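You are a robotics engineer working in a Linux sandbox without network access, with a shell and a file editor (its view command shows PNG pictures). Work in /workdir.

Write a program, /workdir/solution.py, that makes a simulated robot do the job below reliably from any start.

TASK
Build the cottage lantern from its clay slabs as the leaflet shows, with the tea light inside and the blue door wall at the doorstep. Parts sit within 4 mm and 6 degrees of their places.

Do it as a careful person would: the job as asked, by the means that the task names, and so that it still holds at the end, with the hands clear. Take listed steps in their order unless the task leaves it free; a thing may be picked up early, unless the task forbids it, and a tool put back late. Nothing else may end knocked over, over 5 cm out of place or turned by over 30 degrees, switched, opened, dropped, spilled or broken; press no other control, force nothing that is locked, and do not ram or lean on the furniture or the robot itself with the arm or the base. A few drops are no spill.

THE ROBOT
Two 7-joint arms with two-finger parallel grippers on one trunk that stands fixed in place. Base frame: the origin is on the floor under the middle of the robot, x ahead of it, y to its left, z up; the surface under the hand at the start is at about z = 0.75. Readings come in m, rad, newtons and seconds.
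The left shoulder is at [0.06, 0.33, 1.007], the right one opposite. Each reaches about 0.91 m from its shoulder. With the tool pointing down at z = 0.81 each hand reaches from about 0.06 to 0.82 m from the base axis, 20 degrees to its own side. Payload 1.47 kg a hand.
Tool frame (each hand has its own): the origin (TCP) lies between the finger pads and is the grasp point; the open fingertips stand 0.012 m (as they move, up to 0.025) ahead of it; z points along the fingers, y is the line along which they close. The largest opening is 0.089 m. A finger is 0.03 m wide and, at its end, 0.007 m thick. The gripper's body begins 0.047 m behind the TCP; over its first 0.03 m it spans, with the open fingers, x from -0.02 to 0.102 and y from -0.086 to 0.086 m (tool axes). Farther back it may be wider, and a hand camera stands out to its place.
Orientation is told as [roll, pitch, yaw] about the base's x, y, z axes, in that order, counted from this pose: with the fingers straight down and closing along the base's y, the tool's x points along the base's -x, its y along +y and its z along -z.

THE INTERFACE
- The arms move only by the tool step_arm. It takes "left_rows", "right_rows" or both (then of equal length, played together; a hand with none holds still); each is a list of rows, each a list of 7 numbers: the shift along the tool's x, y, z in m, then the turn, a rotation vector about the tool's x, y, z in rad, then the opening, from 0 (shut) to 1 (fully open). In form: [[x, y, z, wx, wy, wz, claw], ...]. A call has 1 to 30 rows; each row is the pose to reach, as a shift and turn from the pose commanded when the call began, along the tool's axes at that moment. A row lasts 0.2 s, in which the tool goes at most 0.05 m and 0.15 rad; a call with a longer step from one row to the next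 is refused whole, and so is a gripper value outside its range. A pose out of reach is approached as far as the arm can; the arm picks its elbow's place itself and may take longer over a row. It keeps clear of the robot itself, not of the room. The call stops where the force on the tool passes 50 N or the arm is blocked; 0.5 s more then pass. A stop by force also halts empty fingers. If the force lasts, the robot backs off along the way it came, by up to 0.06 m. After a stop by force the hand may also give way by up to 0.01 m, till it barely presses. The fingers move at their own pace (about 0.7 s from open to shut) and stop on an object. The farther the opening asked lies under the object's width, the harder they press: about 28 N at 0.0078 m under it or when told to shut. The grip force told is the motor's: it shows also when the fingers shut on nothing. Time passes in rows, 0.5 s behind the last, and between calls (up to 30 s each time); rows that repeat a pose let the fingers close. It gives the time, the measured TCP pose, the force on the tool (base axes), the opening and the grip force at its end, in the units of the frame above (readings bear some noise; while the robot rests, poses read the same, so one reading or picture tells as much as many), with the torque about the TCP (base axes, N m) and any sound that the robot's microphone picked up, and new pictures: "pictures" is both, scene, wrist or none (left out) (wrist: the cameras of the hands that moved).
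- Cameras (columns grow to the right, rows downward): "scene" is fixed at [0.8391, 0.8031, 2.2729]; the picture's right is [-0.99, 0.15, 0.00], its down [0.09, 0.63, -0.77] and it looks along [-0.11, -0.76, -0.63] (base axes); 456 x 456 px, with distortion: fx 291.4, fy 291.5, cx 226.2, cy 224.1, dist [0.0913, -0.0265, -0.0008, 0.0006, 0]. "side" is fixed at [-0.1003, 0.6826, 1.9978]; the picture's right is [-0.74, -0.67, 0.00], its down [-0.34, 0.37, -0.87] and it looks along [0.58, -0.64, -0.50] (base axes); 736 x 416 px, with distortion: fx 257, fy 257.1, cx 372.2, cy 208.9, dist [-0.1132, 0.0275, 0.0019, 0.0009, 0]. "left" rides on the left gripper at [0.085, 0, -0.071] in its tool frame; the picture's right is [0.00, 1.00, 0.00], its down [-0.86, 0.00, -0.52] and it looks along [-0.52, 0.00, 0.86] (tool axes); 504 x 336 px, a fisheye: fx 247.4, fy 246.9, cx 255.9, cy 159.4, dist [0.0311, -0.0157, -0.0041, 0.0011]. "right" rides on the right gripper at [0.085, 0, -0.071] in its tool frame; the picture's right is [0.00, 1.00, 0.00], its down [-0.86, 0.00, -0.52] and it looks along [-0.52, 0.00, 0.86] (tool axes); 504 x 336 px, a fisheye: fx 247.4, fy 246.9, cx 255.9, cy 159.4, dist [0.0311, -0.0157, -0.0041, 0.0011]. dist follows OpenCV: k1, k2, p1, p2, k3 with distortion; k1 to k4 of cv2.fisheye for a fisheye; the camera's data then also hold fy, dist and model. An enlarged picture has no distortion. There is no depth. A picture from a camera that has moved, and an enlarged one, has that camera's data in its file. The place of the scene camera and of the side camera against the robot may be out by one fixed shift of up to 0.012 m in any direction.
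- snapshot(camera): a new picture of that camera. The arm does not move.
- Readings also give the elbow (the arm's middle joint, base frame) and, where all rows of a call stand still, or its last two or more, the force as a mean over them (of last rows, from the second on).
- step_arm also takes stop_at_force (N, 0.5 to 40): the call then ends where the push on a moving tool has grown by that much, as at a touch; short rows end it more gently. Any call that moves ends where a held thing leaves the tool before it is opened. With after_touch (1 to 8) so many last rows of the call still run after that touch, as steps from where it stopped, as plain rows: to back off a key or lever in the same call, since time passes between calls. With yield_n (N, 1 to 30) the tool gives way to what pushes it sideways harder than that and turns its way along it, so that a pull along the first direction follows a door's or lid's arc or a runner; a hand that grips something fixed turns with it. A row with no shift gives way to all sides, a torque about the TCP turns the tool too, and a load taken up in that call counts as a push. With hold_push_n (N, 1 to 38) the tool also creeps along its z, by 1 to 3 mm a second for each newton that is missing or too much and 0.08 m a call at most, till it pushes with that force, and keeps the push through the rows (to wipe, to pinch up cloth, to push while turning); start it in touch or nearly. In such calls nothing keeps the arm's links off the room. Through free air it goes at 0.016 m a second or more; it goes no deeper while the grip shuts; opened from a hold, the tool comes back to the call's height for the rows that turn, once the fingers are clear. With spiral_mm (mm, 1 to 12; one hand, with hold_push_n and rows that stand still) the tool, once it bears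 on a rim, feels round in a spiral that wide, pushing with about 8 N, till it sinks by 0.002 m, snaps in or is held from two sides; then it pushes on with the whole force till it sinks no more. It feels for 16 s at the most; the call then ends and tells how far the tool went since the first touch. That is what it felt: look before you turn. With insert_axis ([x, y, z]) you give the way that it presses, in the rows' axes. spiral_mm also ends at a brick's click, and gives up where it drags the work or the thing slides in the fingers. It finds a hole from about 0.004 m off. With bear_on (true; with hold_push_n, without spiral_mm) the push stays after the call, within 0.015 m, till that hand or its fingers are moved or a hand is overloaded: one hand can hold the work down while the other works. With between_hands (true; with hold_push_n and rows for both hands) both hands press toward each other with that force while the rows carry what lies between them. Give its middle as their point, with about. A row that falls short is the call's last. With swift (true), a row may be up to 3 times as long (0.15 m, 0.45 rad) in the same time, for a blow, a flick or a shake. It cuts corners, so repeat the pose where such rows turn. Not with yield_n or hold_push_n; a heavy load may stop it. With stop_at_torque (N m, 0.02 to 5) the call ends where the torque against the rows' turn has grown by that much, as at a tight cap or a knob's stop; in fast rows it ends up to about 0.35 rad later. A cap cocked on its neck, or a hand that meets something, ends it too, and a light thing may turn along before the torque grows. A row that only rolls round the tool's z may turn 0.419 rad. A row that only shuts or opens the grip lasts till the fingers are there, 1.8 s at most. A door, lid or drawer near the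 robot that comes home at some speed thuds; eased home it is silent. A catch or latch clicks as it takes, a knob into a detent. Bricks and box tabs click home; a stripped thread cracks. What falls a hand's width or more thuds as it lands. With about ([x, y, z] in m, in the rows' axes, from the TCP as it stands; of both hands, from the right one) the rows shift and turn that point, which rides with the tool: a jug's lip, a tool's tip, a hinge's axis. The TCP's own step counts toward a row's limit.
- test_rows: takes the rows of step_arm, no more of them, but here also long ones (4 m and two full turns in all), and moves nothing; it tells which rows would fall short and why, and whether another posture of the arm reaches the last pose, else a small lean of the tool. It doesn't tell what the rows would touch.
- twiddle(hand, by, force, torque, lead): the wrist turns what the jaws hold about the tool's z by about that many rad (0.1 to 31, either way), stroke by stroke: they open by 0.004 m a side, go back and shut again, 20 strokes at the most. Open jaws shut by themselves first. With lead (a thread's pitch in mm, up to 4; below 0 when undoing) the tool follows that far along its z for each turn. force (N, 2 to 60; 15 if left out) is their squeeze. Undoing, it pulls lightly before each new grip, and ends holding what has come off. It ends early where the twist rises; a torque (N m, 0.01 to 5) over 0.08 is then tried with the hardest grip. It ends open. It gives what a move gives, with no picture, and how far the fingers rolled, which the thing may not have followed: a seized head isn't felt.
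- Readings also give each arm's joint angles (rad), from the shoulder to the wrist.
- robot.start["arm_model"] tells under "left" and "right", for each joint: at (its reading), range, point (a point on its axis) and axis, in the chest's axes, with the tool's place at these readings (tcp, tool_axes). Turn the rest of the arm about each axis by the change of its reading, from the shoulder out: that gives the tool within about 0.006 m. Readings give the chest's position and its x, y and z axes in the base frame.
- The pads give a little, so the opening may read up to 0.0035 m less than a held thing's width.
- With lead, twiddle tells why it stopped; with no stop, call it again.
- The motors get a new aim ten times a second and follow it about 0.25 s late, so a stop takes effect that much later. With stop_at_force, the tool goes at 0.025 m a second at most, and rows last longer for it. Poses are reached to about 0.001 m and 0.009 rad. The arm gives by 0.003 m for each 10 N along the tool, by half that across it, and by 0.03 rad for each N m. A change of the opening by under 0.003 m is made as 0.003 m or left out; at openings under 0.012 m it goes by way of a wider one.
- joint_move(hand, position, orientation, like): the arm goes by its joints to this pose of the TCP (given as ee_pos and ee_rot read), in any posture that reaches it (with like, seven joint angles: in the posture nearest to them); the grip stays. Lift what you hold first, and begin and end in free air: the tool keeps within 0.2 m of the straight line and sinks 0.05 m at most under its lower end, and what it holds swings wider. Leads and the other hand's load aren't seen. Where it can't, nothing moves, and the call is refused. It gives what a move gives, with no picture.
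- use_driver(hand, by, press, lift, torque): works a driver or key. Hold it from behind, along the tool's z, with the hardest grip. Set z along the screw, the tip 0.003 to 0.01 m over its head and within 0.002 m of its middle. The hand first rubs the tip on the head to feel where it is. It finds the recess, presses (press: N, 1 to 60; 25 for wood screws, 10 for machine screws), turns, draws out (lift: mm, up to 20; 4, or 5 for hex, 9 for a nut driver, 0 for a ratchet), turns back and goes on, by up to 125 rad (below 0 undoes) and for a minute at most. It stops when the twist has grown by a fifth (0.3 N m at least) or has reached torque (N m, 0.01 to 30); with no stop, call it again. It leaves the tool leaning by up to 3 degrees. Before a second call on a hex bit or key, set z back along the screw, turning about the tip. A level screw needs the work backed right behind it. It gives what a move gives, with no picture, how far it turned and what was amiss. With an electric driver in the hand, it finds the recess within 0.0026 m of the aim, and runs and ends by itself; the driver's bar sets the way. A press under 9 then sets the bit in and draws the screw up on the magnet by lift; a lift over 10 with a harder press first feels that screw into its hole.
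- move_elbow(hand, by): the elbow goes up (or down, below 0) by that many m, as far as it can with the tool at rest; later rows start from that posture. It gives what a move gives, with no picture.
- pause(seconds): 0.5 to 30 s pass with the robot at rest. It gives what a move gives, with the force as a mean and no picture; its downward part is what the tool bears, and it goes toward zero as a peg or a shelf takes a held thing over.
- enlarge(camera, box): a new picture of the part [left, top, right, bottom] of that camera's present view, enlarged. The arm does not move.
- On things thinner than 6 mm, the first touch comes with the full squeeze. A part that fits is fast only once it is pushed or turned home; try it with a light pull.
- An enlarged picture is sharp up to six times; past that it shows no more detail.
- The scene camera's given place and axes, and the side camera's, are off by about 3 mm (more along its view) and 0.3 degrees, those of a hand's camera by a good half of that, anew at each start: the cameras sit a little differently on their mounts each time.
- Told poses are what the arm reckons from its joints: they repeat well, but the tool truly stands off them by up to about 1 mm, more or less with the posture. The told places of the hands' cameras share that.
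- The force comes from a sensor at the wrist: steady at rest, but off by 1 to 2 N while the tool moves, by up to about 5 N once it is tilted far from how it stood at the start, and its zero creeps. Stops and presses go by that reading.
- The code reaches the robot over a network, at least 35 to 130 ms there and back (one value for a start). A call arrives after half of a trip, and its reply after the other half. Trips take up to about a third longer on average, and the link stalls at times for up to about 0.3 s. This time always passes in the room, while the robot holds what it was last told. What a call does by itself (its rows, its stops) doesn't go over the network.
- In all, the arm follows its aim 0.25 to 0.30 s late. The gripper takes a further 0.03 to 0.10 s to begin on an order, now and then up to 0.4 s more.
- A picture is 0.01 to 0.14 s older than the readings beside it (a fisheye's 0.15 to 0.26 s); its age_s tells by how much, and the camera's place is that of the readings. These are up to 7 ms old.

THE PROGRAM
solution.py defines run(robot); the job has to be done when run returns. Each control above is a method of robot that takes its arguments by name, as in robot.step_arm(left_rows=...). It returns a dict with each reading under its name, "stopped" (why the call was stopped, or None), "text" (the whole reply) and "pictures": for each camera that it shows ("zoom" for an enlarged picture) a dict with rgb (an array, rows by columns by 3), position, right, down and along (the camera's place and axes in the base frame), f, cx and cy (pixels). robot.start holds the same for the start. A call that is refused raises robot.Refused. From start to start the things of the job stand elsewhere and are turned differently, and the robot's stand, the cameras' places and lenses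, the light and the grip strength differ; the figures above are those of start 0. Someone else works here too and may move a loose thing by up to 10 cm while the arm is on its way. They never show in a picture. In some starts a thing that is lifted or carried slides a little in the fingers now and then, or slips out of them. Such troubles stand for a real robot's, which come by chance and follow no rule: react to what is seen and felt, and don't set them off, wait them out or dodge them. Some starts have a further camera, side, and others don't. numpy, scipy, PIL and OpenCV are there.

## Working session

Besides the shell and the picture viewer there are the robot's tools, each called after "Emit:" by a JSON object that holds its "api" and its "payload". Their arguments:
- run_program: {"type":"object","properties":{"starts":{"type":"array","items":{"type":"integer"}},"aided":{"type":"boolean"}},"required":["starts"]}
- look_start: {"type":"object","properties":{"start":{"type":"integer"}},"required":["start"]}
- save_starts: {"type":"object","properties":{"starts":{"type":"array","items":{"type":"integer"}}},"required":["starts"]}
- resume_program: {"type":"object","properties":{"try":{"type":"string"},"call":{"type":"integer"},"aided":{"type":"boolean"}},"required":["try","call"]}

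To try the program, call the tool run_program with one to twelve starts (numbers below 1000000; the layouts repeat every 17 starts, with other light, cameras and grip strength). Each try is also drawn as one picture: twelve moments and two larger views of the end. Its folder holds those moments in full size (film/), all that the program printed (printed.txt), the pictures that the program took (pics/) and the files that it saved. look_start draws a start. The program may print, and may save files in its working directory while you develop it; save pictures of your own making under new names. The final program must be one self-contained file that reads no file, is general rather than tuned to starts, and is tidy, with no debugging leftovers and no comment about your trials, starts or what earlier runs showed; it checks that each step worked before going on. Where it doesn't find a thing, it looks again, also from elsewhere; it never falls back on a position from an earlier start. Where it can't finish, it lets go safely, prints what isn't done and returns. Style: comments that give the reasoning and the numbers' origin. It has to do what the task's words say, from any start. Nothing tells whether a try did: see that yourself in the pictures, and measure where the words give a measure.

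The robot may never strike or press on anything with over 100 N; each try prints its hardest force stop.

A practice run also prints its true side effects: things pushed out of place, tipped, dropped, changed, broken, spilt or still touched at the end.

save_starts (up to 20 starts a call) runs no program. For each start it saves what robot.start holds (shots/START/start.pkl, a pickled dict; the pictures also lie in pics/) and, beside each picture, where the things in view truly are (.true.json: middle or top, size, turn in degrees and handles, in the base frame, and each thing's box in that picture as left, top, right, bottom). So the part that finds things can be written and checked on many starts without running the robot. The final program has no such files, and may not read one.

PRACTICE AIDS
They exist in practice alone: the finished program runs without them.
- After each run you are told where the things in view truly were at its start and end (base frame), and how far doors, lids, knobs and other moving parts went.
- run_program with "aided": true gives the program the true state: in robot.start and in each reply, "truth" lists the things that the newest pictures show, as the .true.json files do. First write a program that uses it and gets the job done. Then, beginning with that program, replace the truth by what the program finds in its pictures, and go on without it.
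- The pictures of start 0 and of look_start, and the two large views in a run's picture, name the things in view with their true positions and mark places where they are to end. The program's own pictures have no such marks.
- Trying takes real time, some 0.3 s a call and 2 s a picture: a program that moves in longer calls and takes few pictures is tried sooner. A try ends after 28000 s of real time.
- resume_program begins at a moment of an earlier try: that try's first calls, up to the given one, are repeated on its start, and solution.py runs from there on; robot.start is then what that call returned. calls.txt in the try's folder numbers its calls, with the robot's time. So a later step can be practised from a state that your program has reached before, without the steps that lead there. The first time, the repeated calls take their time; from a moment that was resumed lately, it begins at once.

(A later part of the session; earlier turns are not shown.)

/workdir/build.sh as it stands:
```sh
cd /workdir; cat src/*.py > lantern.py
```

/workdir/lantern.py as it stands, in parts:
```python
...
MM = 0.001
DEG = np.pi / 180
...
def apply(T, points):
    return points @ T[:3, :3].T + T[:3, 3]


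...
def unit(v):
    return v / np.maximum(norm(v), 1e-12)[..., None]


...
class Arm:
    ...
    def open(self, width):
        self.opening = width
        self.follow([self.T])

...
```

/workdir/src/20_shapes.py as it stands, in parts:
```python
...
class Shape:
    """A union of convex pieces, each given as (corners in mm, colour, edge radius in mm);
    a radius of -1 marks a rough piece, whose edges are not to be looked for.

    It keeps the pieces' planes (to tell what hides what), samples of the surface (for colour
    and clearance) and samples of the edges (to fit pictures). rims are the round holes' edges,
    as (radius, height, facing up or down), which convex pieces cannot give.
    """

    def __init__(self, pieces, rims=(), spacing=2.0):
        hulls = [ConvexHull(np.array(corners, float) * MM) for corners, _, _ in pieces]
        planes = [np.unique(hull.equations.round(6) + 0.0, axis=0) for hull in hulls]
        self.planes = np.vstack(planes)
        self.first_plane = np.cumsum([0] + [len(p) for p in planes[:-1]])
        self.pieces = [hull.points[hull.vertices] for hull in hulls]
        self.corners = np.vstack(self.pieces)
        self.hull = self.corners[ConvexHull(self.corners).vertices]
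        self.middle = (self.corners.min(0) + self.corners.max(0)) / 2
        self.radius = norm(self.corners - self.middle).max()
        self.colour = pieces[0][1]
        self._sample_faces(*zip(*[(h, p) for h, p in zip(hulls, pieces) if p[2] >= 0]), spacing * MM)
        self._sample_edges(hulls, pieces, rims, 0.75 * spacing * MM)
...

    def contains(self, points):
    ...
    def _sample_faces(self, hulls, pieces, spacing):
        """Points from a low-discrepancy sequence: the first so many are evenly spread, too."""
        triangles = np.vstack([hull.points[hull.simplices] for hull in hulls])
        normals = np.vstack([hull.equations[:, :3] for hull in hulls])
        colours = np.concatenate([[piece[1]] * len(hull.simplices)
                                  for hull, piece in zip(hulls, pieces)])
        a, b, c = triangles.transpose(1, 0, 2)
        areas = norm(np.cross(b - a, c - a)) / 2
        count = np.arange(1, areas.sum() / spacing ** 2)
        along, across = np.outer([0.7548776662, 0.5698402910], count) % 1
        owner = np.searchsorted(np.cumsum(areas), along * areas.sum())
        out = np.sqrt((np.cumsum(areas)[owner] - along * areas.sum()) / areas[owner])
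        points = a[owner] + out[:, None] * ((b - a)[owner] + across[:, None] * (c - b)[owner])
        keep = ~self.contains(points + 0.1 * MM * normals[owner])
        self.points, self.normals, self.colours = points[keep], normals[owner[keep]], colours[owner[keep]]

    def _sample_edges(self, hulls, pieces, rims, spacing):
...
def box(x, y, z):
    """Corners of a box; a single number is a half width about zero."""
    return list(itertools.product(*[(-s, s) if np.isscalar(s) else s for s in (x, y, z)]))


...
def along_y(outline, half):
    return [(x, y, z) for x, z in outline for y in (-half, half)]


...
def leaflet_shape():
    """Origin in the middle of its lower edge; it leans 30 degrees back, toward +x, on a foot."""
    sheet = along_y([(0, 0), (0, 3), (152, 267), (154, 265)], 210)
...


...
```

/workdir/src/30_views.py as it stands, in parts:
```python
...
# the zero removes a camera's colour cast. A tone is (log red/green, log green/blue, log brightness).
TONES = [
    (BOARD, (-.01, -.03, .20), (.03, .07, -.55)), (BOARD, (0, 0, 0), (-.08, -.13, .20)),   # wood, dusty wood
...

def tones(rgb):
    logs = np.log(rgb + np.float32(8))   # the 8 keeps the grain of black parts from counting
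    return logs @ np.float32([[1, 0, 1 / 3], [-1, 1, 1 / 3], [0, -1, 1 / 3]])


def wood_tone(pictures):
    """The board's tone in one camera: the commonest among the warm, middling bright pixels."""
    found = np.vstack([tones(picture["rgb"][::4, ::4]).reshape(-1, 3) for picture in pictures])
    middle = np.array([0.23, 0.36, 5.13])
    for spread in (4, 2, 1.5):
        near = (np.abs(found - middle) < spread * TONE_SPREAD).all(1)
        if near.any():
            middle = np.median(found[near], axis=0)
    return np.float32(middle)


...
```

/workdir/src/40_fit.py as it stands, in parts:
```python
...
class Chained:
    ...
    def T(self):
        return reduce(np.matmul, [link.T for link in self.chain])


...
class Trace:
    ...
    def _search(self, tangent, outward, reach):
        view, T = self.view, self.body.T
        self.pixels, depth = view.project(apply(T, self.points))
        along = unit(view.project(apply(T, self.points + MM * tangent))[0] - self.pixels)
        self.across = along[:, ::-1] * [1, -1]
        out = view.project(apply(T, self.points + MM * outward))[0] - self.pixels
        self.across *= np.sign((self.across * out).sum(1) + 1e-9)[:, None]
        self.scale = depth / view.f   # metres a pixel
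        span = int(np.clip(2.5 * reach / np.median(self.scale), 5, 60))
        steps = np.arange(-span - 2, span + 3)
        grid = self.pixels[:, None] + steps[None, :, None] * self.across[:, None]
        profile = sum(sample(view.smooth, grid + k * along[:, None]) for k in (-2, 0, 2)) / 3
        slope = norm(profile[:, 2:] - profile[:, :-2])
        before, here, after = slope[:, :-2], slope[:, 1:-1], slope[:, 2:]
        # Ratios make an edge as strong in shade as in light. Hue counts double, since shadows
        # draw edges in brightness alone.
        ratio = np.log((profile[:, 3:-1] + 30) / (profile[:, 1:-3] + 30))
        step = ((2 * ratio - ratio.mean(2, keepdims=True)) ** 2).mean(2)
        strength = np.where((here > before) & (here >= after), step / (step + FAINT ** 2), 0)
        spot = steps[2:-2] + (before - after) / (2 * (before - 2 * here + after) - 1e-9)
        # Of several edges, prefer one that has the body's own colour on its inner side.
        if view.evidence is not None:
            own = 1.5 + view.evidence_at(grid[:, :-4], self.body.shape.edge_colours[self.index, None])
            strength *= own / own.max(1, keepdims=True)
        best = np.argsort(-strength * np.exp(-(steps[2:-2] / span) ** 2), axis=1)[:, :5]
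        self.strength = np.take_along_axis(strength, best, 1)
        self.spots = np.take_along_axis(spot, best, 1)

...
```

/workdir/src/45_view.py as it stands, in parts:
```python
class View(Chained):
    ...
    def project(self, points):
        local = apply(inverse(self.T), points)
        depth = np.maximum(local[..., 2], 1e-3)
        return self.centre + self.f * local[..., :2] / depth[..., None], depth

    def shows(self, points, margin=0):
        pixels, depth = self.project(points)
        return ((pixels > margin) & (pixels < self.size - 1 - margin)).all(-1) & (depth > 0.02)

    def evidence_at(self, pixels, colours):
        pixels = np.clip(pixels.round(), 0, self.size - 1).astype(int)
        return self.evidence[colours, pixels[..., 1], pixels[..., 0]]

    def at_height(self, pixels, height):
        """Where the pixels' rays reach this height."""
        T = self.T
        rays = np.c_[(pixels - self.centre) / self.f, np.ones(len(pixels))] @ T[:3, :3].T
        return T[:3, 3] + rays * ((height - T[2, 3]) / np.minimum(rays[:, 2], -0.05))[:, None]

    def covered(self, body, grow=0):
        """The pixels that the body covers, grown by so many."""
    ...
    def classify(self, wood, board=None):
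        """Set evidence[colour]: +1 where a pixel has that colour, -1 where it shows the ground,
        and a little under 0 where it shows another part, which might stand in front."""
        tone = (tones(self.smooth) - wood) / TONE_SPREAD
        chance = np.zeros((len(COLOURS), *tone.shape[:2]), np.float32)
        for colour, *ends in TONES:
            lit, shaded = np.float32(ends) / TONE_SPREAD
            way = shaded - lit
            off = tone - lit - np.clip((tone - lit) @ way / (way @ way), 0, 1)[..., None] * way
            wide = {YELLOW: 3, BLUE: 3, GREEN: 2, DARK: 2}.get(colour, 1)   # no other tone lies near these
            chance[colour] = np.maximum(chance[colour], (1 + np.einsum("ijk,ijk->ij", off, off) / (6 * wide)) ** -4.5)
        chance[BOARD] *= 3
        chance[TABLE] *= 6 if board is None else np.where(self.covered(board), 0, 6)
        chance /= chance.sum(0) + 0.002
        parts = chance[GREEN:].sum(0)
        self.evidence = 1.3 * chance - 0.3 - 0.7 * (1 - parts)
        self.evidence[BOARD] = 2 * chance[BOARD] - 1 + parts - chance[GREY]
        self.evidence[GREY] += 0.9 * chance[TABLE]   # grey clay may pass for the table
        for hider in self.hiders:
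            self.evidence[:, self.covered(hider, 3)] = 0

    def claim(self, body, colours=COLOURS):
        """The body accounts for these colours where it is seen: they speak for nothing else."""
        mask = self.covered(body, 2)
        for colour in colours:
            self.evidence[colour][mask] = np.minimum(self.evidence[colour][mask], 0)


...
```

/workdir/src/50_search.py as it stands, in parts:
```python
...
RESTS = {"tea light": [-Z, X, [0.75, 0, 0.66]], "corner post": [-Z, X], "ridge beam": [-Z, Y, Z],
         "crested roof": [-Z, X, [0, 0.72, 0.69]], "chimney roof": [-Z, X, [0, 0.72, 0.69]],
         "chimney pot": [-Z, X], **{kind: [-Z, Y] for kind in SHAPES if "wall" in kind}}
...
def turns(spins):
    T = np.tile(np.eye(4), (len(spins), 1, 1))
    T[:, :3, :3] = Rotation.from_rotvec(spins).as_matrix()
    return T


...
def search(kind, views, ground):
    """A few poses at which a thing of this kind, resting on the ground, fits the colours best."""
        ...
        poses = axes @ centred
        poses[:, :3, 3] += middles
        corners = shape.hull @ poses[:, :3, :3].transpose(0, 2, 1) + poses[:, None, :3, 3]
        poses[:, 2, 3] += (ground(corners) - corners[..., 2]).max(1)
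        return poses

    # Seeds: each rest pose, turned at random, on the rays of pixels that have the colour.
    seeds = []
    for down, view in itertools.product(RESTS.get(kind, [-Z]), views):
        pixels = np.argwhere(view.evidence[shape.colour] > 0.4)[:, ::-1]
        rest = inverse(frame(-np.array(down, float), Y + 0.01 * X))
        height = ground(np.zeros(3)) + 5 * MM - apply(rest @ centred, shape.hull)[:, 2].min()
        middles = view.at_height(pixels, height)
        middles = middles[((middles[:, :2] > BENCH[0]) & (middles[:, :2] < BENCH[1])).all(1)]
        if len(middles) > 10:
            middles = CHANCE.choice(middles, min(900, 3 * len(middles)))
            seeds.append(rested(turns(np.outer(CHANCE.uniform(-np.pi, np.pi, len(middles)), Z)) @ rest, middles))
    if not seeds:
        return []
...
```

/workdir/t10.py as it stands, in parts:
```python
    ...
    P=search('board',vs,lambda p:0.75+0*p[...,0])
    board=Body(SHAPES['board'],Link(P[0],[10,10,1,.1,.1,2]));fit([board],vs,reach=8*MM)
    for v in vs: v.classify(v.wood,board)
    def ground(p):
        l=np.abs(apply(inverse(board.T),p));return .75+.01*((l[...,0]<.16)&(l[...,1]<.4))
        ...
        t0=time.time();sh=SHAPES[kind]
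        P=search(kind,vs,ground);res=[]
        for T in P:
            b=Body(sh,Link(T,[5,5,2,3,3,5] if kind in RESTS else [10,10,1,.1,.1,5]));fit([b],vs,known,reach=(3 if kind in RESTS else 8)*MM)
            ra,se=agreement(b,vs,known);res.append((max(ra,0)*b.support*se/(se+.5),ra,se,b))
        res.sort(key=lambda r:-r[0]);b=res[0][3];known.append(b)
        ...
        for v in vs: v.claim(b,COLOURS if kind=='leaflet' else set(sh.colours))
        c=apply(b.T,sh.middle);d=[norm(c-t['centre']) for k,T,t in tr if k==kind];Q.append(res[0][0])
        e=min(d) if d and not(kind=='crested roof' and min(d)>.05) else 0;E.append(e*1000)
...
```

View /workdir/v/a.png

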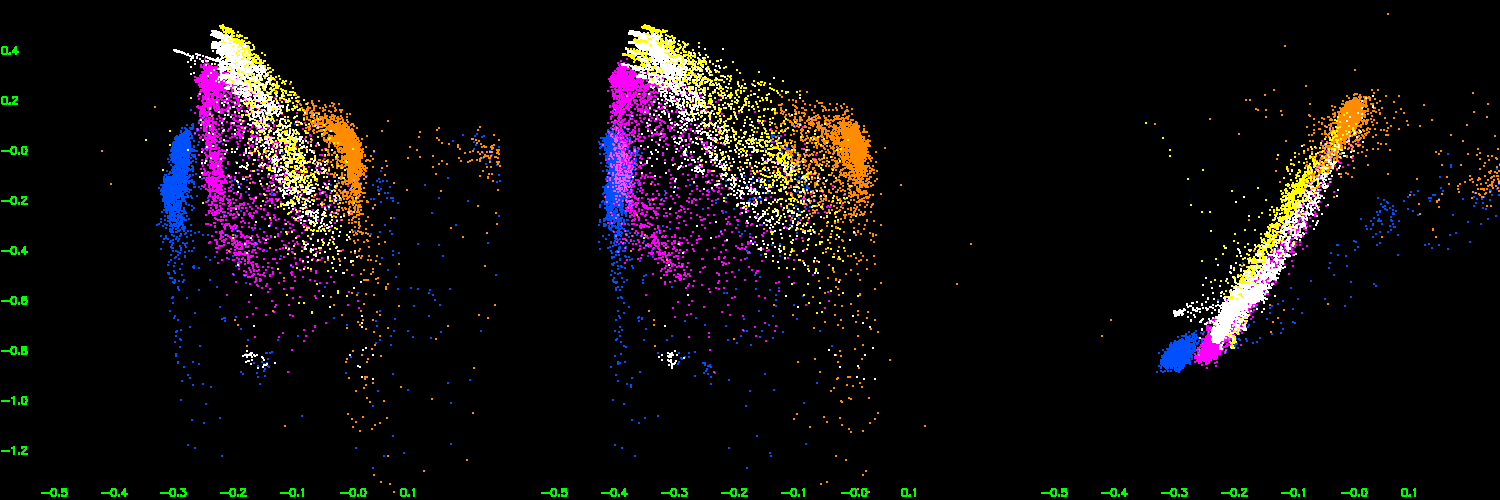

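```bash
cd /workdir && python - <<'E'
s=open('/workdir/src/30_views.py').read()
a=s.index('TONES = [');b=s.index('def tones')
s=s[:a]+'''# The last number widens the spread for colours that have no near neighbour.
TONES = [
    (BOARD, (.00, .00, .15), (.02, .04, -.70), 1.2), (BOARD, (0, 0, 0), (-.05, -.09, .15), 1),
    (TABLE, (-.29, -.39, .10), (-.30, -.38, -.80), 1), (DARK, (-.20, -.30, -1.1), (-.20, -.30, -2.5), 2),
    (GREEN, (-.35, .00, .20), (-.28, .17, -1.1), 2.5), (BLUE, (-.64, -.50, .10), (-.59, -.43, -1.0), 3),
    (BROWN, (.05, -.15, -.10), (.13, -.07, -1.3), 1.6), (RED, (.25, -.08, .00), (.40, -.03, -1.0), 2),
    (YELLOW, (-.18, .14, .25), (.18, .80, -1.3), 3),
    (CREAM, (-.21, -.34, .45), (-.12, -.20, .10), 1.2), (CREAM, (-.13, -.22, .10), (-.06, -.13, -.45), 1.2),
    (GREY, (-.24, -.39, .25), (-.22, -.37, -.25), 1), (GREY, (-.21, -.34, -.10), (-.15, -.28, -.60), 1.2),
]
TONE_SPREAD = np.float32([0.02, 0.035, 0.15])


'''+s[b:]
s=s.replace("for spread in (4, 2, 1.5):","for spread in (6, 3, 2):")
open('/workdir/src/30_views.py','w').write(s)
s=open('/workdir/src/45_view.py').read()
a=s.index('        for colour, *ends in TONES');b=s.index('        chance /= chance.sum')
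s=s[:a]+'''        for colour, *ends, wide in TONES:
            lit, shaded = np.float32(ends) / TONE_SPREAD
            way = shaded - lit
            off = tone - lit - np.clip((tone - lit) @ way / (way @ way), 0, 1)[..., None] * way
            near = (1 + np.einsum("ijk,ijk->ij", off, off) / (8 * wide ** 2)) ** -5 / wide
            chance[colour] = np.maximum(chance[colour], near)
        chance[BOARD] *= 3
        chance[TABLE] *= 3 if board is None else np.where(self.covered(board), 0, 3)
'''+s[b:]
open('/workdir/src/45_view.py','w').write(s)
E
sh build.sh; python t10.py 0 1 2 3 6 8 11 16
```

```text
  corner post      [ 719. -551.  760.] err   2.4 tilt   89 0.69 0.41 2.1 | 0.66 0.38 1.9 | 0.66 0.38 1.4
  window wall      [678. 120. 778.] err   2.4 tilt    1 0.60 0.47 2.8 | 0.27 0.37 1.8 | 0.18 0.34 1.0
  gable wall       [679. 251. 799.] err   4.9 tilt    9 0.57 0.40 1.7 | 0.48 0.46 0.2 | 0.15 0.36 0.5
0 board [ 0.58 -0.08  0.75] 0.94 med q 0.36 med err 1.9 12.6
  leaflet          [784.  61. 888.] err   0.0 tilt    0 0.44 0.10 2.8
  long grey wall   [ 915. -500.  803.] err 914.2 tilt   76 0.85 0.07 3.2 | 0.85 0.06 3.2 | 0.88 0.04 3.1
  short grey wall  [ 866. -551.  775.] err 1023.3 tilt   66 0.90 0.06 3.0 | 0.91 0.05 3.0 | 0.88 0.05 2.8
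  short grey wall  [431. 283. 782.] err 121.9 tilt    6 0.78 0.57 2.7 | 0.84 0.21 1.9 | 0.68 0.21 3.1
1 board [0.54 0.08 0.75] 0.83 med q 0.39 med err 1.2 12.9
  crested roof     [ 713. -446.  783.] err   0.0 tilt   91 0.23 0.14 2.1 | 0.31 0.09 1.9 | 0.20 0.10 2.8
2 board [ 0.59 -0.07  0.75] 0.92 med q 0.38 med err 1.2 12.5
  window wall      [736.  93. 780.] err   1.8 tilt    1 0.51 0.51 1.9 | 0.76 0.53 0.3 | 0.43 0.26 2.6
  gable wall       [736. 223. 796.] err   1.9 tilt    0 0.38 0.57 1.6 | 0.24 0.49 1.0 | 0.12 0.17 1.0
  long grey wall   [914. 523. 792.] err 578.1 tilt   45 0.87 0.48 1.6 | 0.57 0.65 2.2 | 0.85 0.43 1.6
  short grey wall  [526.  73. 779.] err 150.7 tilt    3 0.60 0.58 2.2 | 0.53 0.67 1.9 | 0.50 0.58 1.8
3 board [ 0.64 -0.1   0.75] 0.93 med q 0.43 med err 1.8 11.9
  ridge beam       [528.   5. 767.] err  11.4 tilt  176 0.83 0.47 4.5 | 0.43 0.36 6.2 | 0.29 0.24 3.2
  window wall      [687. 170. 777.] err   5.4 tilt    1 0.60 0.49 2.8 | 0.49 0.48 1.1 | 0.36 0.34 1.0
  gable wall       [616. 299. 798.] err   5.5 tilt    5 0.76 0.55 0.9 | 0.57 0.61 1.6 | 0.33 0.37 0.2
  short grey wall  [ 920. -584.  757.] err 955.0 tilt   74 0.85 0.33 1.9 | 0.83 0.30 1.8 | 0.73 0.14 2.3
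6 board [ 0.59 -0.03  0.75] 0.88 med q 0.34 med err 2.5 13.0
  leaflet          [880. -44. 893.] err   0.0 tilt    0 0.40 0.09 2.3
  crested roof     [ 787. -426.  788.] err   0.0 tilt    4 0.64 0.47 2.2 | 0.46 0.14 1.6
  window wall      [673. 329. 781.] err 154.2 tilt   20 0.41 0.26 1.4 | 0.80 0.12 1.0 | 0.85 0.10 1.0
  gable wall       [932. 149. 789.] err 247.7 tilt   36 0.87 0.21 1.5 | 0.88 0.18 1.5 | 0.80 0.13 1.2
  gable wall       [734. 184. 805.] err 121.9 tilt   43 0.56 0.40 0.8 | 0.35 0.50 1.3 | 0.65 0.23 0.8
  long grey wall   [ 906. -588.  754.] err 851.1 tilt   94 0.84 0.40 1.9 | 0.85 0.36 1.7 | 0.83 0.15 1.8
  short grey wall  [1019. -586.  758.] err 985.1 tilt   96 0.85 0.27 1.7 | 0.82 0.25 1.7 | 0.63 0.22 1.8
8 board [ 0.64 -0.02  0.75] 0.84 med q 0.35 med err 1.6 11.8
  leaflet          [809. -60. 891.] err   0.0 tilt    1 0.49 0.26 2.7
  gable wall       [565. 270. 802.] err   8.4 tilt    4 0.63 0.44 1.5 | 0.81 0.38 0.7 | 0.82 0.52 0.2
11 board [ 0.53 -0.05  0.75] 0.91 med q 0.38 med err 1.7 12.8
  leaflet          [738. -24. 884.] err   0.0 tilt    0 0.39 0.15 3.4
  long grey wall   [ 851. -589.  754.] err 921.9 tilt   85 0.86 0.34 2.0 | 0.78 0.26 2.2 | 0.90 0.09 1.8
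  short grey wall  [ 958. -587.  757.] err 1053.4 tilt   75 0.80 0.19 2.1 | 0.93 0.04 1.6 | 0.38 0.06 3.5
16 board [0.48 0.   0.75] 0.82 med q 0.39 med err 1.3 12.7
```

```bash
cd /workdir && python - <<'E'
s=open('/workdir/src/40_fit.py').read()
s=s.replace('''        # Of several edges, prefer one that has the body's own colour on its inner side.
        if view.evidence is not None:
            own = 1.5 + view.evidence_at(grid[:, :-4], self.body.shape.edge_colours[self.index, None])
            strength *= own / own.max(1, keepdims=True)
''','''        # Of several edges, prefer one with the body's colour inside and, at its outline, not outside.
        if view.evidence is not None:
            own = view.evidence_at(grid, self.body.shape.edge_colours[self.index, None])
            fitting = (1.5 + own[:, :-4]) * (2.5 - own[:, 4:] * self.outline[:, None]) * (strength > 0.3)
            strength *= np.where(fitting > 0, fitting / (fitting.max(1, keepdims=True) + 1e-9), 0.5)
''')
open('/workdir/src/40_fit.py','w').write(s)
s=open('/workdir/src/50_search.py').read()
s=s.replace('''    for down, view in itertools.product(RESTS.get(kind, [-Z]), views):
        pixels = np.argwhere(view.evidence[shape.colour] > 0.4)[:, ::-1]
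''','''    for down, view in itertools.product(RESTS.get(kind, [-Z]), views):
        pixels = view.patches(shape.colour, 0.02 + 8 * shape.radius ** 2, ground(np.zeros(3)))
''')
open('/workdir/src/50_search.py','w').write(s)
s=open('/workdir/src/45_view.py').read()
s=s.replace('''    def claim(self''','''    def patches(self, colour, largest, height):
        """The pixels of this colour, but for patches that would be over so many m^2 at
        this height: those are the room's walls or furniture."""
        _, labels, stats, middles = cv2.connectedComponentsWithStats(np.uint8(self.evidence[colour] > 0.3))
        ranges = self.project(self.at_height(middles, height))[1]
        small = stats[:, cv2.CC_STAT_AREA] * (ranges / self.f) ** 2 < largest
        return np.argwhere(small[labels] & (labels > 0))[:, ::-1]

    def claim(self''')
open('/workdir/src/45_view.py','w').write(s)
s=open('/workdir/t10.py').read()
s=s.replace("reach=8*MM","reach=20*MM").replace("else 8)*MM","else 20)*MM").replace("max(ra,0)*b.support","max(ra,0)**.5*b.support*(1 if b.T[2,2]>-.3 else .75)").replace("<.25 or","<.3 or")
open('/workdir/t10.py','w').write(s)
E
sh build.sh; python t10.py 0 1 2 3 6 8 11 16
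```

```text
0 board [ 0.58 -0.07  0.75] 0.95 med q 0.46 med err 1.9 14.6
  leaflet          [778.  81. 893.] err   0.0 tilt    0 0.46 0.16 2.7
  gable wall       [641. 407. 794.] err   2.1 tilt    2 0.83 0.66 0.5 | 0.39 0.43 0.5 | 0.15 0.33 1.9
  long grey wall   [ 859. -525.  781.] err 907.5 tilt   36 0.89 0.10 3.0 | 0.78 0.09 3.0 | 0.85 0.07 3.2
  short grey wall  [432. 280. 783.] err 124.6 tilt    3 0.78 0.56 2.7 | 0.82 0.06 3.1 | 0.82 0.05 3.2
  short grey wall  [ 967. -505.  786.] err 1022.3 tilt   64 0.83 0.06 3.1 | 0.84 0.06 3.0
1 board [0.54 0.08 0.75] 0.85 med q 0.46 med err 1.4 14.4
  leaflet          [756. -59. 895.] err   0.0 tilt    0 0.02 0.14 2.9
  crested roof     [ 628. -234.  799.] err  42.0 tilt  129 0.34 0.20 2.8 | 0.19 0.11 2.6 | 0.41 0.10 2.0
  crested roof     [ 708. -441.  786.] err   0.0 tilt  134 0.43 0.13 2.0 | 0.23 0.13 2.1
  window wall      [690. 124. 779.] err   1.3 tilt    1 0.37 0.50 3.0 | 0.58 0.45 1.6 | 0.94 0.21 1.3
2 board [ 0.59 -0.07  0.75] 0.94 med q 0.43 med err 1.3 14.0
  leaflet          [893. -69. 894.] err   0.0 tilt    0 0.41 0.14 2.3
  window wall      [736.  93. 780.] err   1.8 tilt    1 0.43 0.55 1.9 | 0.37 0.26 2.9 | 0.86 0.15 0.9
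  gable wall       [736. 223. 796.] err   1.8 tilt    0 0.38 0.61 1.6 | 0.88 0.17 1.3 | 0.84 0.08 1.2
  short grey wall  [928. 529. 783.] err 450.4 tilt   50 0.88 0.30 1.5 | 0.88 0.29 1.6 | 0.85 0.29 1.6
3 board [ 0.64 -0.1   0.75] 0.94 med q 0.44 med err 1.8 12.3
  ridge beam       [528.   5. 767.] err  11.2 tilt  176 0.83 0.45 4.5 | 0.43 0.36 6.1 | 0.22 0.15 3.3
  corner post      [ 411. -281.  800.] err   5.0 tilt    3 0.74 0.29 2.5 | 0.36 0.13 1.5 | 0.45 0.11 1.4
  short grey wall  [ 883. -585.  755.] err 942.2 tilt   74 0.84 0.35 2.0 | 0.81 0.24 2.0 | 0.72 0.23 2.1
6 board [ 0.59 -0.03  0.75] 0.91 med q 0.44 med err 2.5 14.6
  gable wall       [739. 305. 797.] err   2.1 tilt    1 0.28 0.59 1.4 | 0.10 0.38 1.7 | 0.03 0.44 1.4
  long grey wall   [ 950. -572.  779.] err 856.6 tilt   56 0.65 0.25 2.1 | 0.64 0.23 2.2 | 0.86 0.16 1.6
  short grey wall  [529. 155. 779.] err 149.7 tilt    1 0.47 0.66 2.0 | 0.52 0.23 2.1 | 0.50 0.16 2.4
8 board [ 0.64 -0.02  0.75] 0.87 med q 0.42 med err 1.5 12.7
  leaflet          [806. -60. 890.] err   0.0 tilt    1 0.47 0.21 2.7
  gable wall       [565. 274. 803.] err   9.3 tilt   42 0.64 0.29 1.4 | 0.76 0.29 1.0 | 0.87 0.53 0.2
11 board [ 0.53 -0.05  0.75] 0.92 med q 0.48 med err 1.7 14.0
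  short grey wall  [ 907. -593.  748.] err 1034.2 tilt   88 0.88 0.29 2.0 | 0.87 0.28 2.0 | 0.85 0.24 2.0
16 board [0.48 0.   0.75] 0.85 med q 0.49 med err 1.2 12.9
```

```bash
cd /workdir && python - <<'E'
s=open('/workdir/src/20_shapes.py').read()
s=s.replace('''        self._sample_faces(*zip(*[(h, p) for h, p in zip(hulls, pieces) if p[2] >= 0]), spacing * MM)
        self._sample_edges(hulls, pieces, rims, 0.75 * spacing * MM)
        self.cloud = np.vstack([self.corners, self.points[:len(self.points) // 4], self.edges[::3]])
''','''        self._sample_edges(hulls, pieces, rims, 0.75 * spacing * MM)
        self._sample_faces(hulls, pieces, spacing * MM)
''')
s=s.replace('''        colours = np.concatenate([[piece[1]] * len(hull.simplices)
                                  for hull, piece in zip(hulls, pieces)])
''','''        colours, radii = np.repeat([piece[1:] for piece in pieces], [len(h.simplices) for h in hulls], axis=0).T
''')
s=s.replace('''        self.points, self.normals, self.colours = points[keep], normals[owner[keep]], colours[owner[keep]]
''','''        self.cloud = np.vstack([self.corners, points[keep][:keep.sum() // 4], self.edges[::3]])
        keep &= radii[owner] >= 0
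        self.points, self.normals = points[keep], normals[owner[keep]]
        self.colours = colours[owner[keep]].astype(int)
''')
s=s.replace("a radius of -1 marks a rough piece, whose edges are not to be looked for.","a radius of -1 marks a piece that hides and obstructs, but is not looked for.")
s=s.replace('''    sheet = along_y([(0, 0), (0, 3), (152, 267), (154, 265)], 210)
    return Shape([(sheet, CREAM, 0), (box((3, 170), 210, (0, 3)), CREAM, -1)], spacing=7)
''','''    low, high = [along_y([(0.57 * z + x, z) for z in span for x in (0, 3)], 210) for span in ((0, 70), (70, 267))]
    return Shape([(low, CREAM, 0), (high, CREAM, -1), (box((3, 170), 210, (0, 3)), CREAM, -1)], spacing=5)
''')
open('/workdir/src/20_shapes.py','w').write(s)
s=open('/workdir/src/50_search.py').read()
s=s.replace("pixels = view.patches(shape.colour, 0.02 + 8 * shape.radius ** 2, ground(np.zeros(3)))","pixels = np.argwhere(view.evidence[shape.colour] > 0.3)[:, ::-1]")
open('/workdir/src/50_search.py','w').write(s)
s=open('/workdir/src/45_view.py').read()
a=s.index('    def patches');b=s.index('    def claim')
s=s[:a]+'''    def drop_background(self, height):
        """Patches of over 250 cm^2 at this height are the room's walls and furniture."""
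        for evidence in self.evidence[[BLUE, CREAM, GREY][0]:]:
            _, labels, stats, middles = cv2.connectedComponentsWithStats(np.uint8(evidence > -0.05))
            ranges = self.project(self.at_height(middles, height))[1]
            large = stats[:, cv2.CC_STAT_AREA] * (ranges / self.f) ** 2 > 0.025
            evidence[large[labels] & (evidence > 0)] = -0.3

'''.replace("[BLUE, CREAM, GREY][0]","BLUE").replace("evidence > -0.05","evidence > 0.05")+s[b:]
open('/workdir/src/45_view.py','w').write(s)
s=open('/workdir/t10.py').read()
s=s.replace("        c=apply(b.T","        if kind=='leaflet':\n            for v in vs: v.drop_background(.75)\n        c=apply(b.T")
open('/workdir/t10.py','w').write(s)
E
sh build.sh; python t10.py 0 1 2 3 6 8 11 16
```

```text
  leaflet          [994. -74. 883.] err   0.0 tilt    0 0.63 0.27 4.7
  corner post      [ 536. -461.  809.] err   7.2 tilt    1 0.67 0.38 1.4 | 0.11 0.22 2.9 | -0.01 0.21 1.4
0 board [ 0.58 -0.08  0.75] 0.95 med q 0.46 med err 1.8 14.1
  leaflet          [893.  63. 888.] err   0.0 tilt    0 0.76 0.20 3.8 | 0.71 0.12 2.6 | -0.33 0.39 1.3
  gable wall       [737. -95. 803.] err 509.8 tilt   52 0.49 0.20 2.4 | 0.19 0.31 1.4 | 0.16 0.19 3.8
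  gable wall       [641. 407. 794.] err   2.2 tilt    2 0.83 0.66 0.5 | 0.12 0.48 1.3 | 0.06 0.35 1.4
  short grey wall  [ 916. -276.  761.] err 797.9 tilt  107 0.35 0.03 4.4 | 0.32 0.04 4.4 | -0.16 0.24 1.3
1 board [0.54 0.08 0.75] 0.85 med q 0.46 med err 1.2 14.6
  leaflet          [969. -82. 880.] err   0.0 tilt    0 0.66 0.29 4.7
  crested roof     [ 772. -185.  802.] err   0.0 tilt  112 0.59 0.18 1.9 | 0.31 0.16 3.1 | 0.47 0.15 2.0
  corner post      [ 411. -313.  795.] err   4.8 tilt    5 0.68 0.30 2.3
2 board [ 0.59 -0.07  0.75] 0.91 med q 0.45 med err 1.1 13.5
  leaflet          [1045.  -74.  885.] err   0.0 tilt    0 0.65 0.16 4.7
  gable wall       [736. 223. 796.] err   1.8 tilt    0 0.38 0.61 1.6 | 0.17 0.13 3.9 | 0.34 0.08 2.3
  short grey wall  [958. 529. 783.] err 472.5 tilt   48 0.84 0.29 1.6 | 0.88 0.28 1.6 | 0.86 0.32 1.6
3 board [ 0.64 -0.1   0.75] 0.94 med q 0.44 med err 1.8 13.5
  leaflet          [1003.  -34.  880.] err   0.0 tilt    0 0.62 0.17 4.5
  ridge beam       [528.   5. 767.] err  11.2 tilt  176 0.83 0.45 4.5 | 0.40 0.39 6.2 | 0.23 0.16 3.2
  corner post      [ 412. -282.  795.] err   2.6 tilt    0 0.83 0.38 2.4 | 0.32 0.12 1.2 | 0.46 0.09 1.3
  short grey wall  [544. 297. 775.] err   5.4 tilt    3 0.62 0.71 1.7 | 0.45 0.24 1.1 | 0.48 0.25 0.9
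6 board [ 0.59 -0.03  0.75] 0.91 med q 0.42 med err 2.5 15.1
  leaflet          [1094. -225.  882.] err   0.0 tilt    0 0.56 0.21 1.8 | 0.59 0.16 4.6
  corner post      [ 597. -179.  806.] err   1.3 tilt    1 0.78 0.42 1.9
  gable wall       [ 903. -202.  786.] err 533.2 tilt   30 0.35 0.22 2.5 | 0.47 0.16 1.7 | 0.34 0.17 2.3
8 board [ 0.64 -0.02  0.75] 0.87 med q 0.42 med err 1.4 13.0
  leaflet          [940. -61. 883.] err   0.0 tilt    0 0.71 0.15 4.6
  corner post      [ 471. -522.  757.] err   5.3 tilt   87 0.84 0.73 3.1 | 0.84 0.62 3.0 | 0.75 0.43 3.0
  gable wall       [565. 270. 802.] err   8.4 tilt    4 0.64 0.43 1.4 | 0.40 0.15 2.6 | 0.28 0.13 2.7
11 board [ 0.53 -0.05  0.75] 0.92 med q 0.47 med err 1.8 14.1
  leaflet          [873. -22. 878.] err   0.0 tilt    0 0.67 0.14 4.0 | 0.68 0.09 2.3 | -0.41 0.31 2.4
  crested roof     [ 695. -137.  781.] err   0.0 tilt  132 0.44 0.17 3.5 | 0.25 0.14 4.2
  window wall      [682. -27. 771.] err 250.3 tilt   34 0.41 0.25 5.8 | 0.43 0.24 5.6 | 0.41 0.22 6.9
  gable wall       [ 685. -202.  782.] err 543.5 tilt   33 0.40 0.35 5.8 | 0.54 0.24 4.8 | 0.54 0.22 4.2
  gable wall       [711. 150. 752.] err 228.2 tilt  100 0.53 0.30 4.7 | 0.55 0.28 4.2 | 0.14 0.10 4.3
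  tea light        [690.  95. 771.] err 419.8 tilt   83 0.22 0.39 3.0 | 0.15 0.26 4.3 | 0.23 0.11 3.7
16 board [0.48 0.   0.75] 0.82 med q 0.46 med err 1.4 13.5
```

```bash
cd /workdir && python - <<'E'
s=open('/workdir/src/20_shapes.py').read()
s=s.replace('''    low, high = [along_y([(0.57 * z + x, z) for z in span for x in (0, 3)], 210) for span in ((0, 70), (70, 267))]
    return Shape([(low, CREAM, 0), (high, CREAM, -1), (box((3, 170), 210, (0, 3)), CREAM, -1)], spacing=5)
''','''    sheet = along_y([(0, 0), (0, 3), (152, 267), (154, 265)], 210)
    return Shape([(sheet, CREAM, 0), (box((3, 170), 210, (0, 3)), CREAM, -1)], spacing=6)
''')
open('/workdir/src/20_shapes.py','w').write(s)
s=open('/workdir/src/50_search.py').read()
s+='''

def leaflet_pose(views, board):
    """The pose behind the board at which the leaflet's rim has paper inside and none outside."""
    up = unit(np.array([152.0, 0, 267]))
    rim = [(y * Y, -up) for y in np.linspace(-0.2, 0.2, 20)]
    rim += [(side * 0.21 * Y + high * up, side * Y) for side in (-1, 1) for high in np.linspace(0.01, 0.12, 8)]
    points, outward = np.transpose(rim, (1, 0, 2))
    grid = np.array(list(itertools.product(np.arange(0.16, 0.26, 0.005), np.arange(-0.12, 0.12, 0.006),
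                                           np.arange(-12, 12, 1.2) * DEG)))
    poses = turns(grid[:, 2:] * Z)
    poses[:, :2, 3] = grid[:, :2]
    poses, score = board.T @ poses, 0
    for view, side in itertools.product(views, (-1, 1)):
        probes = (points + side * 5 * MM * outward) @ poses[:, :3, :3].transpose(0, 2, 1) + poses[:, None, :3, 3]
        paper = view.evidence_at(view.project(probes)[0], CREAM) > 0
        score -= side * (paper * view.shows(probes)).sum(1)
    return poses[np.argmax(score)]
'''
open('/workdir/src/50_search.py','w').write(s)
s=open('/workdir/t10.py').read()
s=s.replace("P=search(kind,vs,ground);","P=search(kind,vs,ground) if kind!='leaflet' else [leaflet_pose(vs,board)];").replace("else 20)*MM","else 5)*MM")
open('/workdir/t10.py','w').write(s)
E
sh build.sh; python t10.py 0 1 2 3 6 8 11 16
```

```text
  leaflet          [ 329. -173.  888.] err   0.0 tilt    0 -0.79 0.44 4.2
  corner post      [ 536. -461.  809.] err   7.2 tilt    1 0.67 0.38 1.4 | 0.09 0.21 3.2 | 0.04 0.16 1.5
  corner post      [ 861. -176.  791.] err 328.6 tilt   37 0.07 0.19 1.2 | 0.07 0.13 2.5 | 0.01 0.14 1.8
0 board [ 0.58 -0.07  0.75] 0.94 med q 0.46 med err 2.1 13.1
  ridge beam       [358. 252. 758.] err  11.2 tilt   68 0.75 0.44 2.5 | 0.78 0.45 2.2 | 0.19 0.14 4.7
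  gable wall       [641. 407. 794.] err   2.4 tilt    2 0.83 0.66 0.5 | 0.38 0.48 0.3 | 0.78 0.36 0.2
  short grey wall  [ 922. -280.  756.] err 805.1 tilt  110 0.37 0.04 4.5
1 board [0.54 0.08 0.75] 0.85 med q 0.48 med err 1.3 8.5
  leaflet          [341. -98. 883.] err   0.0 tilt    1 -0.78 0.29 4.3
  crested roof     [ 781. -170.  792.] err   0.0 tilt   12 0.33 0.17 3.1 | 0.58 0.16 2.1 | 0.48 0.12 2.2
  ridge beam       [ 473. -573.  771.] err 417.7 tilt   96 0.25 0.24 3.8 | 0.25 0.30 3.0 | 0.09 0.25 3.9
  corner post      [ 414. -312.  794.] err   3.2 tilt    0 0.44 0.46 2.0 | 0.05 0.16 2.6 | 0.04 0.14 1.7
  corner post      [433.  19. 806.] err   0.9 tilt    0 0.10 0.77 2.7 | 0.13 0.12 1.6 | 0.01 0.13 2.8
  corner post      [ 833. -190.  801.] err 387.4 tilt   14 0.08 0.13 1.7 | 0.02 0.18 2.8 | -0.08 0.23 2.9
2 board [ 0.59 -0.07  0.75] 0.91 med q 0.43 med err 1.0 7.8
  ridge beam       [ 525. -186.  769.] err   9.4 tilt  175 0.81 0.33 4.2 | 0.39 0.32 6.0 | 0.16 0.15 2.0
  corner post      [ 687. -416.  805.] err   2.2 tilt    0 0.87 0.36 2.0 | 0.19 0.19 3.0
  gable wall       [736. 223. 796.] err   1.9 tilt    0 0.38 0.61 1.6 | 0.81 0.67 0.2 | 0.13 0.19 0.8
  short grey wall  [970. 528. 784.] err 481.7 tilt   56 0.82 0.32 1.6 | 0.86 0.30 1.5 | 0.88 0.29 1.6
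3 board [ 0.64 -0.1   0.75] 0.94 med q 0.44 med err 1.6 7.5
  leaflet          [339.  82. 886.] err   0.0 tilt    0 -0.85 0.40 4.0
  ridge beam       [528.   5. 767.] err  11.2 tilt  176 0.83 0.44 4.5 | 0.43 0.37 6.1 | 0.26 0.24 3.0
  corner post      [ 412. -282.  795.] err   2.6 tilt    0 0.83 0.38 2.4 | 0.42 0.13 1.4 | 0.48 0.11 1.3
  corner post      [ 541. -382.  781.] err 129.2 tilt   64 0.35 0.14 1.3 | 0.37 0.10 2.6 | 0.18 0.15 1.1
  gable wall       [615. 299. 798.] err   5.1 tilt    5 0.77 0.58 0.9 | 0.53 0.50 1.6 | 0.26 0.17 2.4
  short grey wall  [544. 297. 775.] err   5.3 tilt    4 0.62 0.71 1.7 | 0.49 0.35 0.9 | 0.29 0.27 1.6
6 board [ 0.59 -0.03  0.75] 0.9 med q 0.42 med err 2.5 8.7
  gable wall       [738. 305. 804.] err   9.2 tilt    5 0.34 0.43 1.2 | 0.03 0.43 1.5 | 0.73 0.26 0.1
8 board [ 0.64 -0.02  0.75] 0.87 med q 0.45 med err 1.3 7.5
  leaflet          [ 288. -142.  889.] err   0.0 tilt    0 -0.83 0.48 4.0
  gable wall       [565. 273. 804.] err   9.6 tilt    5 0.67 0.46 1.4 | 0.12 0.14 2.4 | 0.40 0.04 1.4
  chimney pot      [1006. -125.  770.] err   0.0 tilt  121 -0.15 0.18 2.4 | -0.19 0.14 2.9 | -0.20 0.21 3.0
11 board [ 0.53 -0.05  0.75] 0.92 med q 0.46 med err 1.8 8.6
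  leaflet          [238. -22. 889.] err   0.0 tilt    0 -0.82 0.39 3.8
  crested roof     [ 701. -114.  790.] err   0.0 tilt   23 0.31 0.16 4.2
  ridge beam       [370.   2. 769.] err  11.8 tilt   79 0.64 0.39 3.6 | 0.60 0.42 3.1 | -0.01 0.13 3.4
  corner post      [339.  43. 806.] err   0.5 tilt    0 0.14 0.45 2.2 | 0.18 0.20 1.5 | 0.13 0.15 1.8
  window wall      [694. 131. 757.] err 135.9 tilt   85 0.19 0.31 5.7 | 0.19 0.24 6.6 | 0.25 0.17 3.4
  window wall      [ 681. -185.  773.] err 399.0 tilt   82 0.31 0.23 5.1 | 0.19 0.26 6.1 | 0.19 0.24 6.7
  gable wall       [690. -49. 783.] err 396.0 tilt   32 0.17 0.28 5.3 | 0.13 0.25 6.3
  short grey wall  [ 928. -564.  778.] err 1018.1 tilt    8 0.48 0.39 0.9 | 0.25 0.35 2.7 | 0.52 0.30 1.0
  tea light        [695.  20. 764.] err 399.0 tilt  119 0.17 0.18 5.1 | 0.17 0.12 5.3 | 0.17 0.14 3.6
16 board [0.48 0.   0.75] 0.82 med q 0.35 med err 1.3 8.1
```

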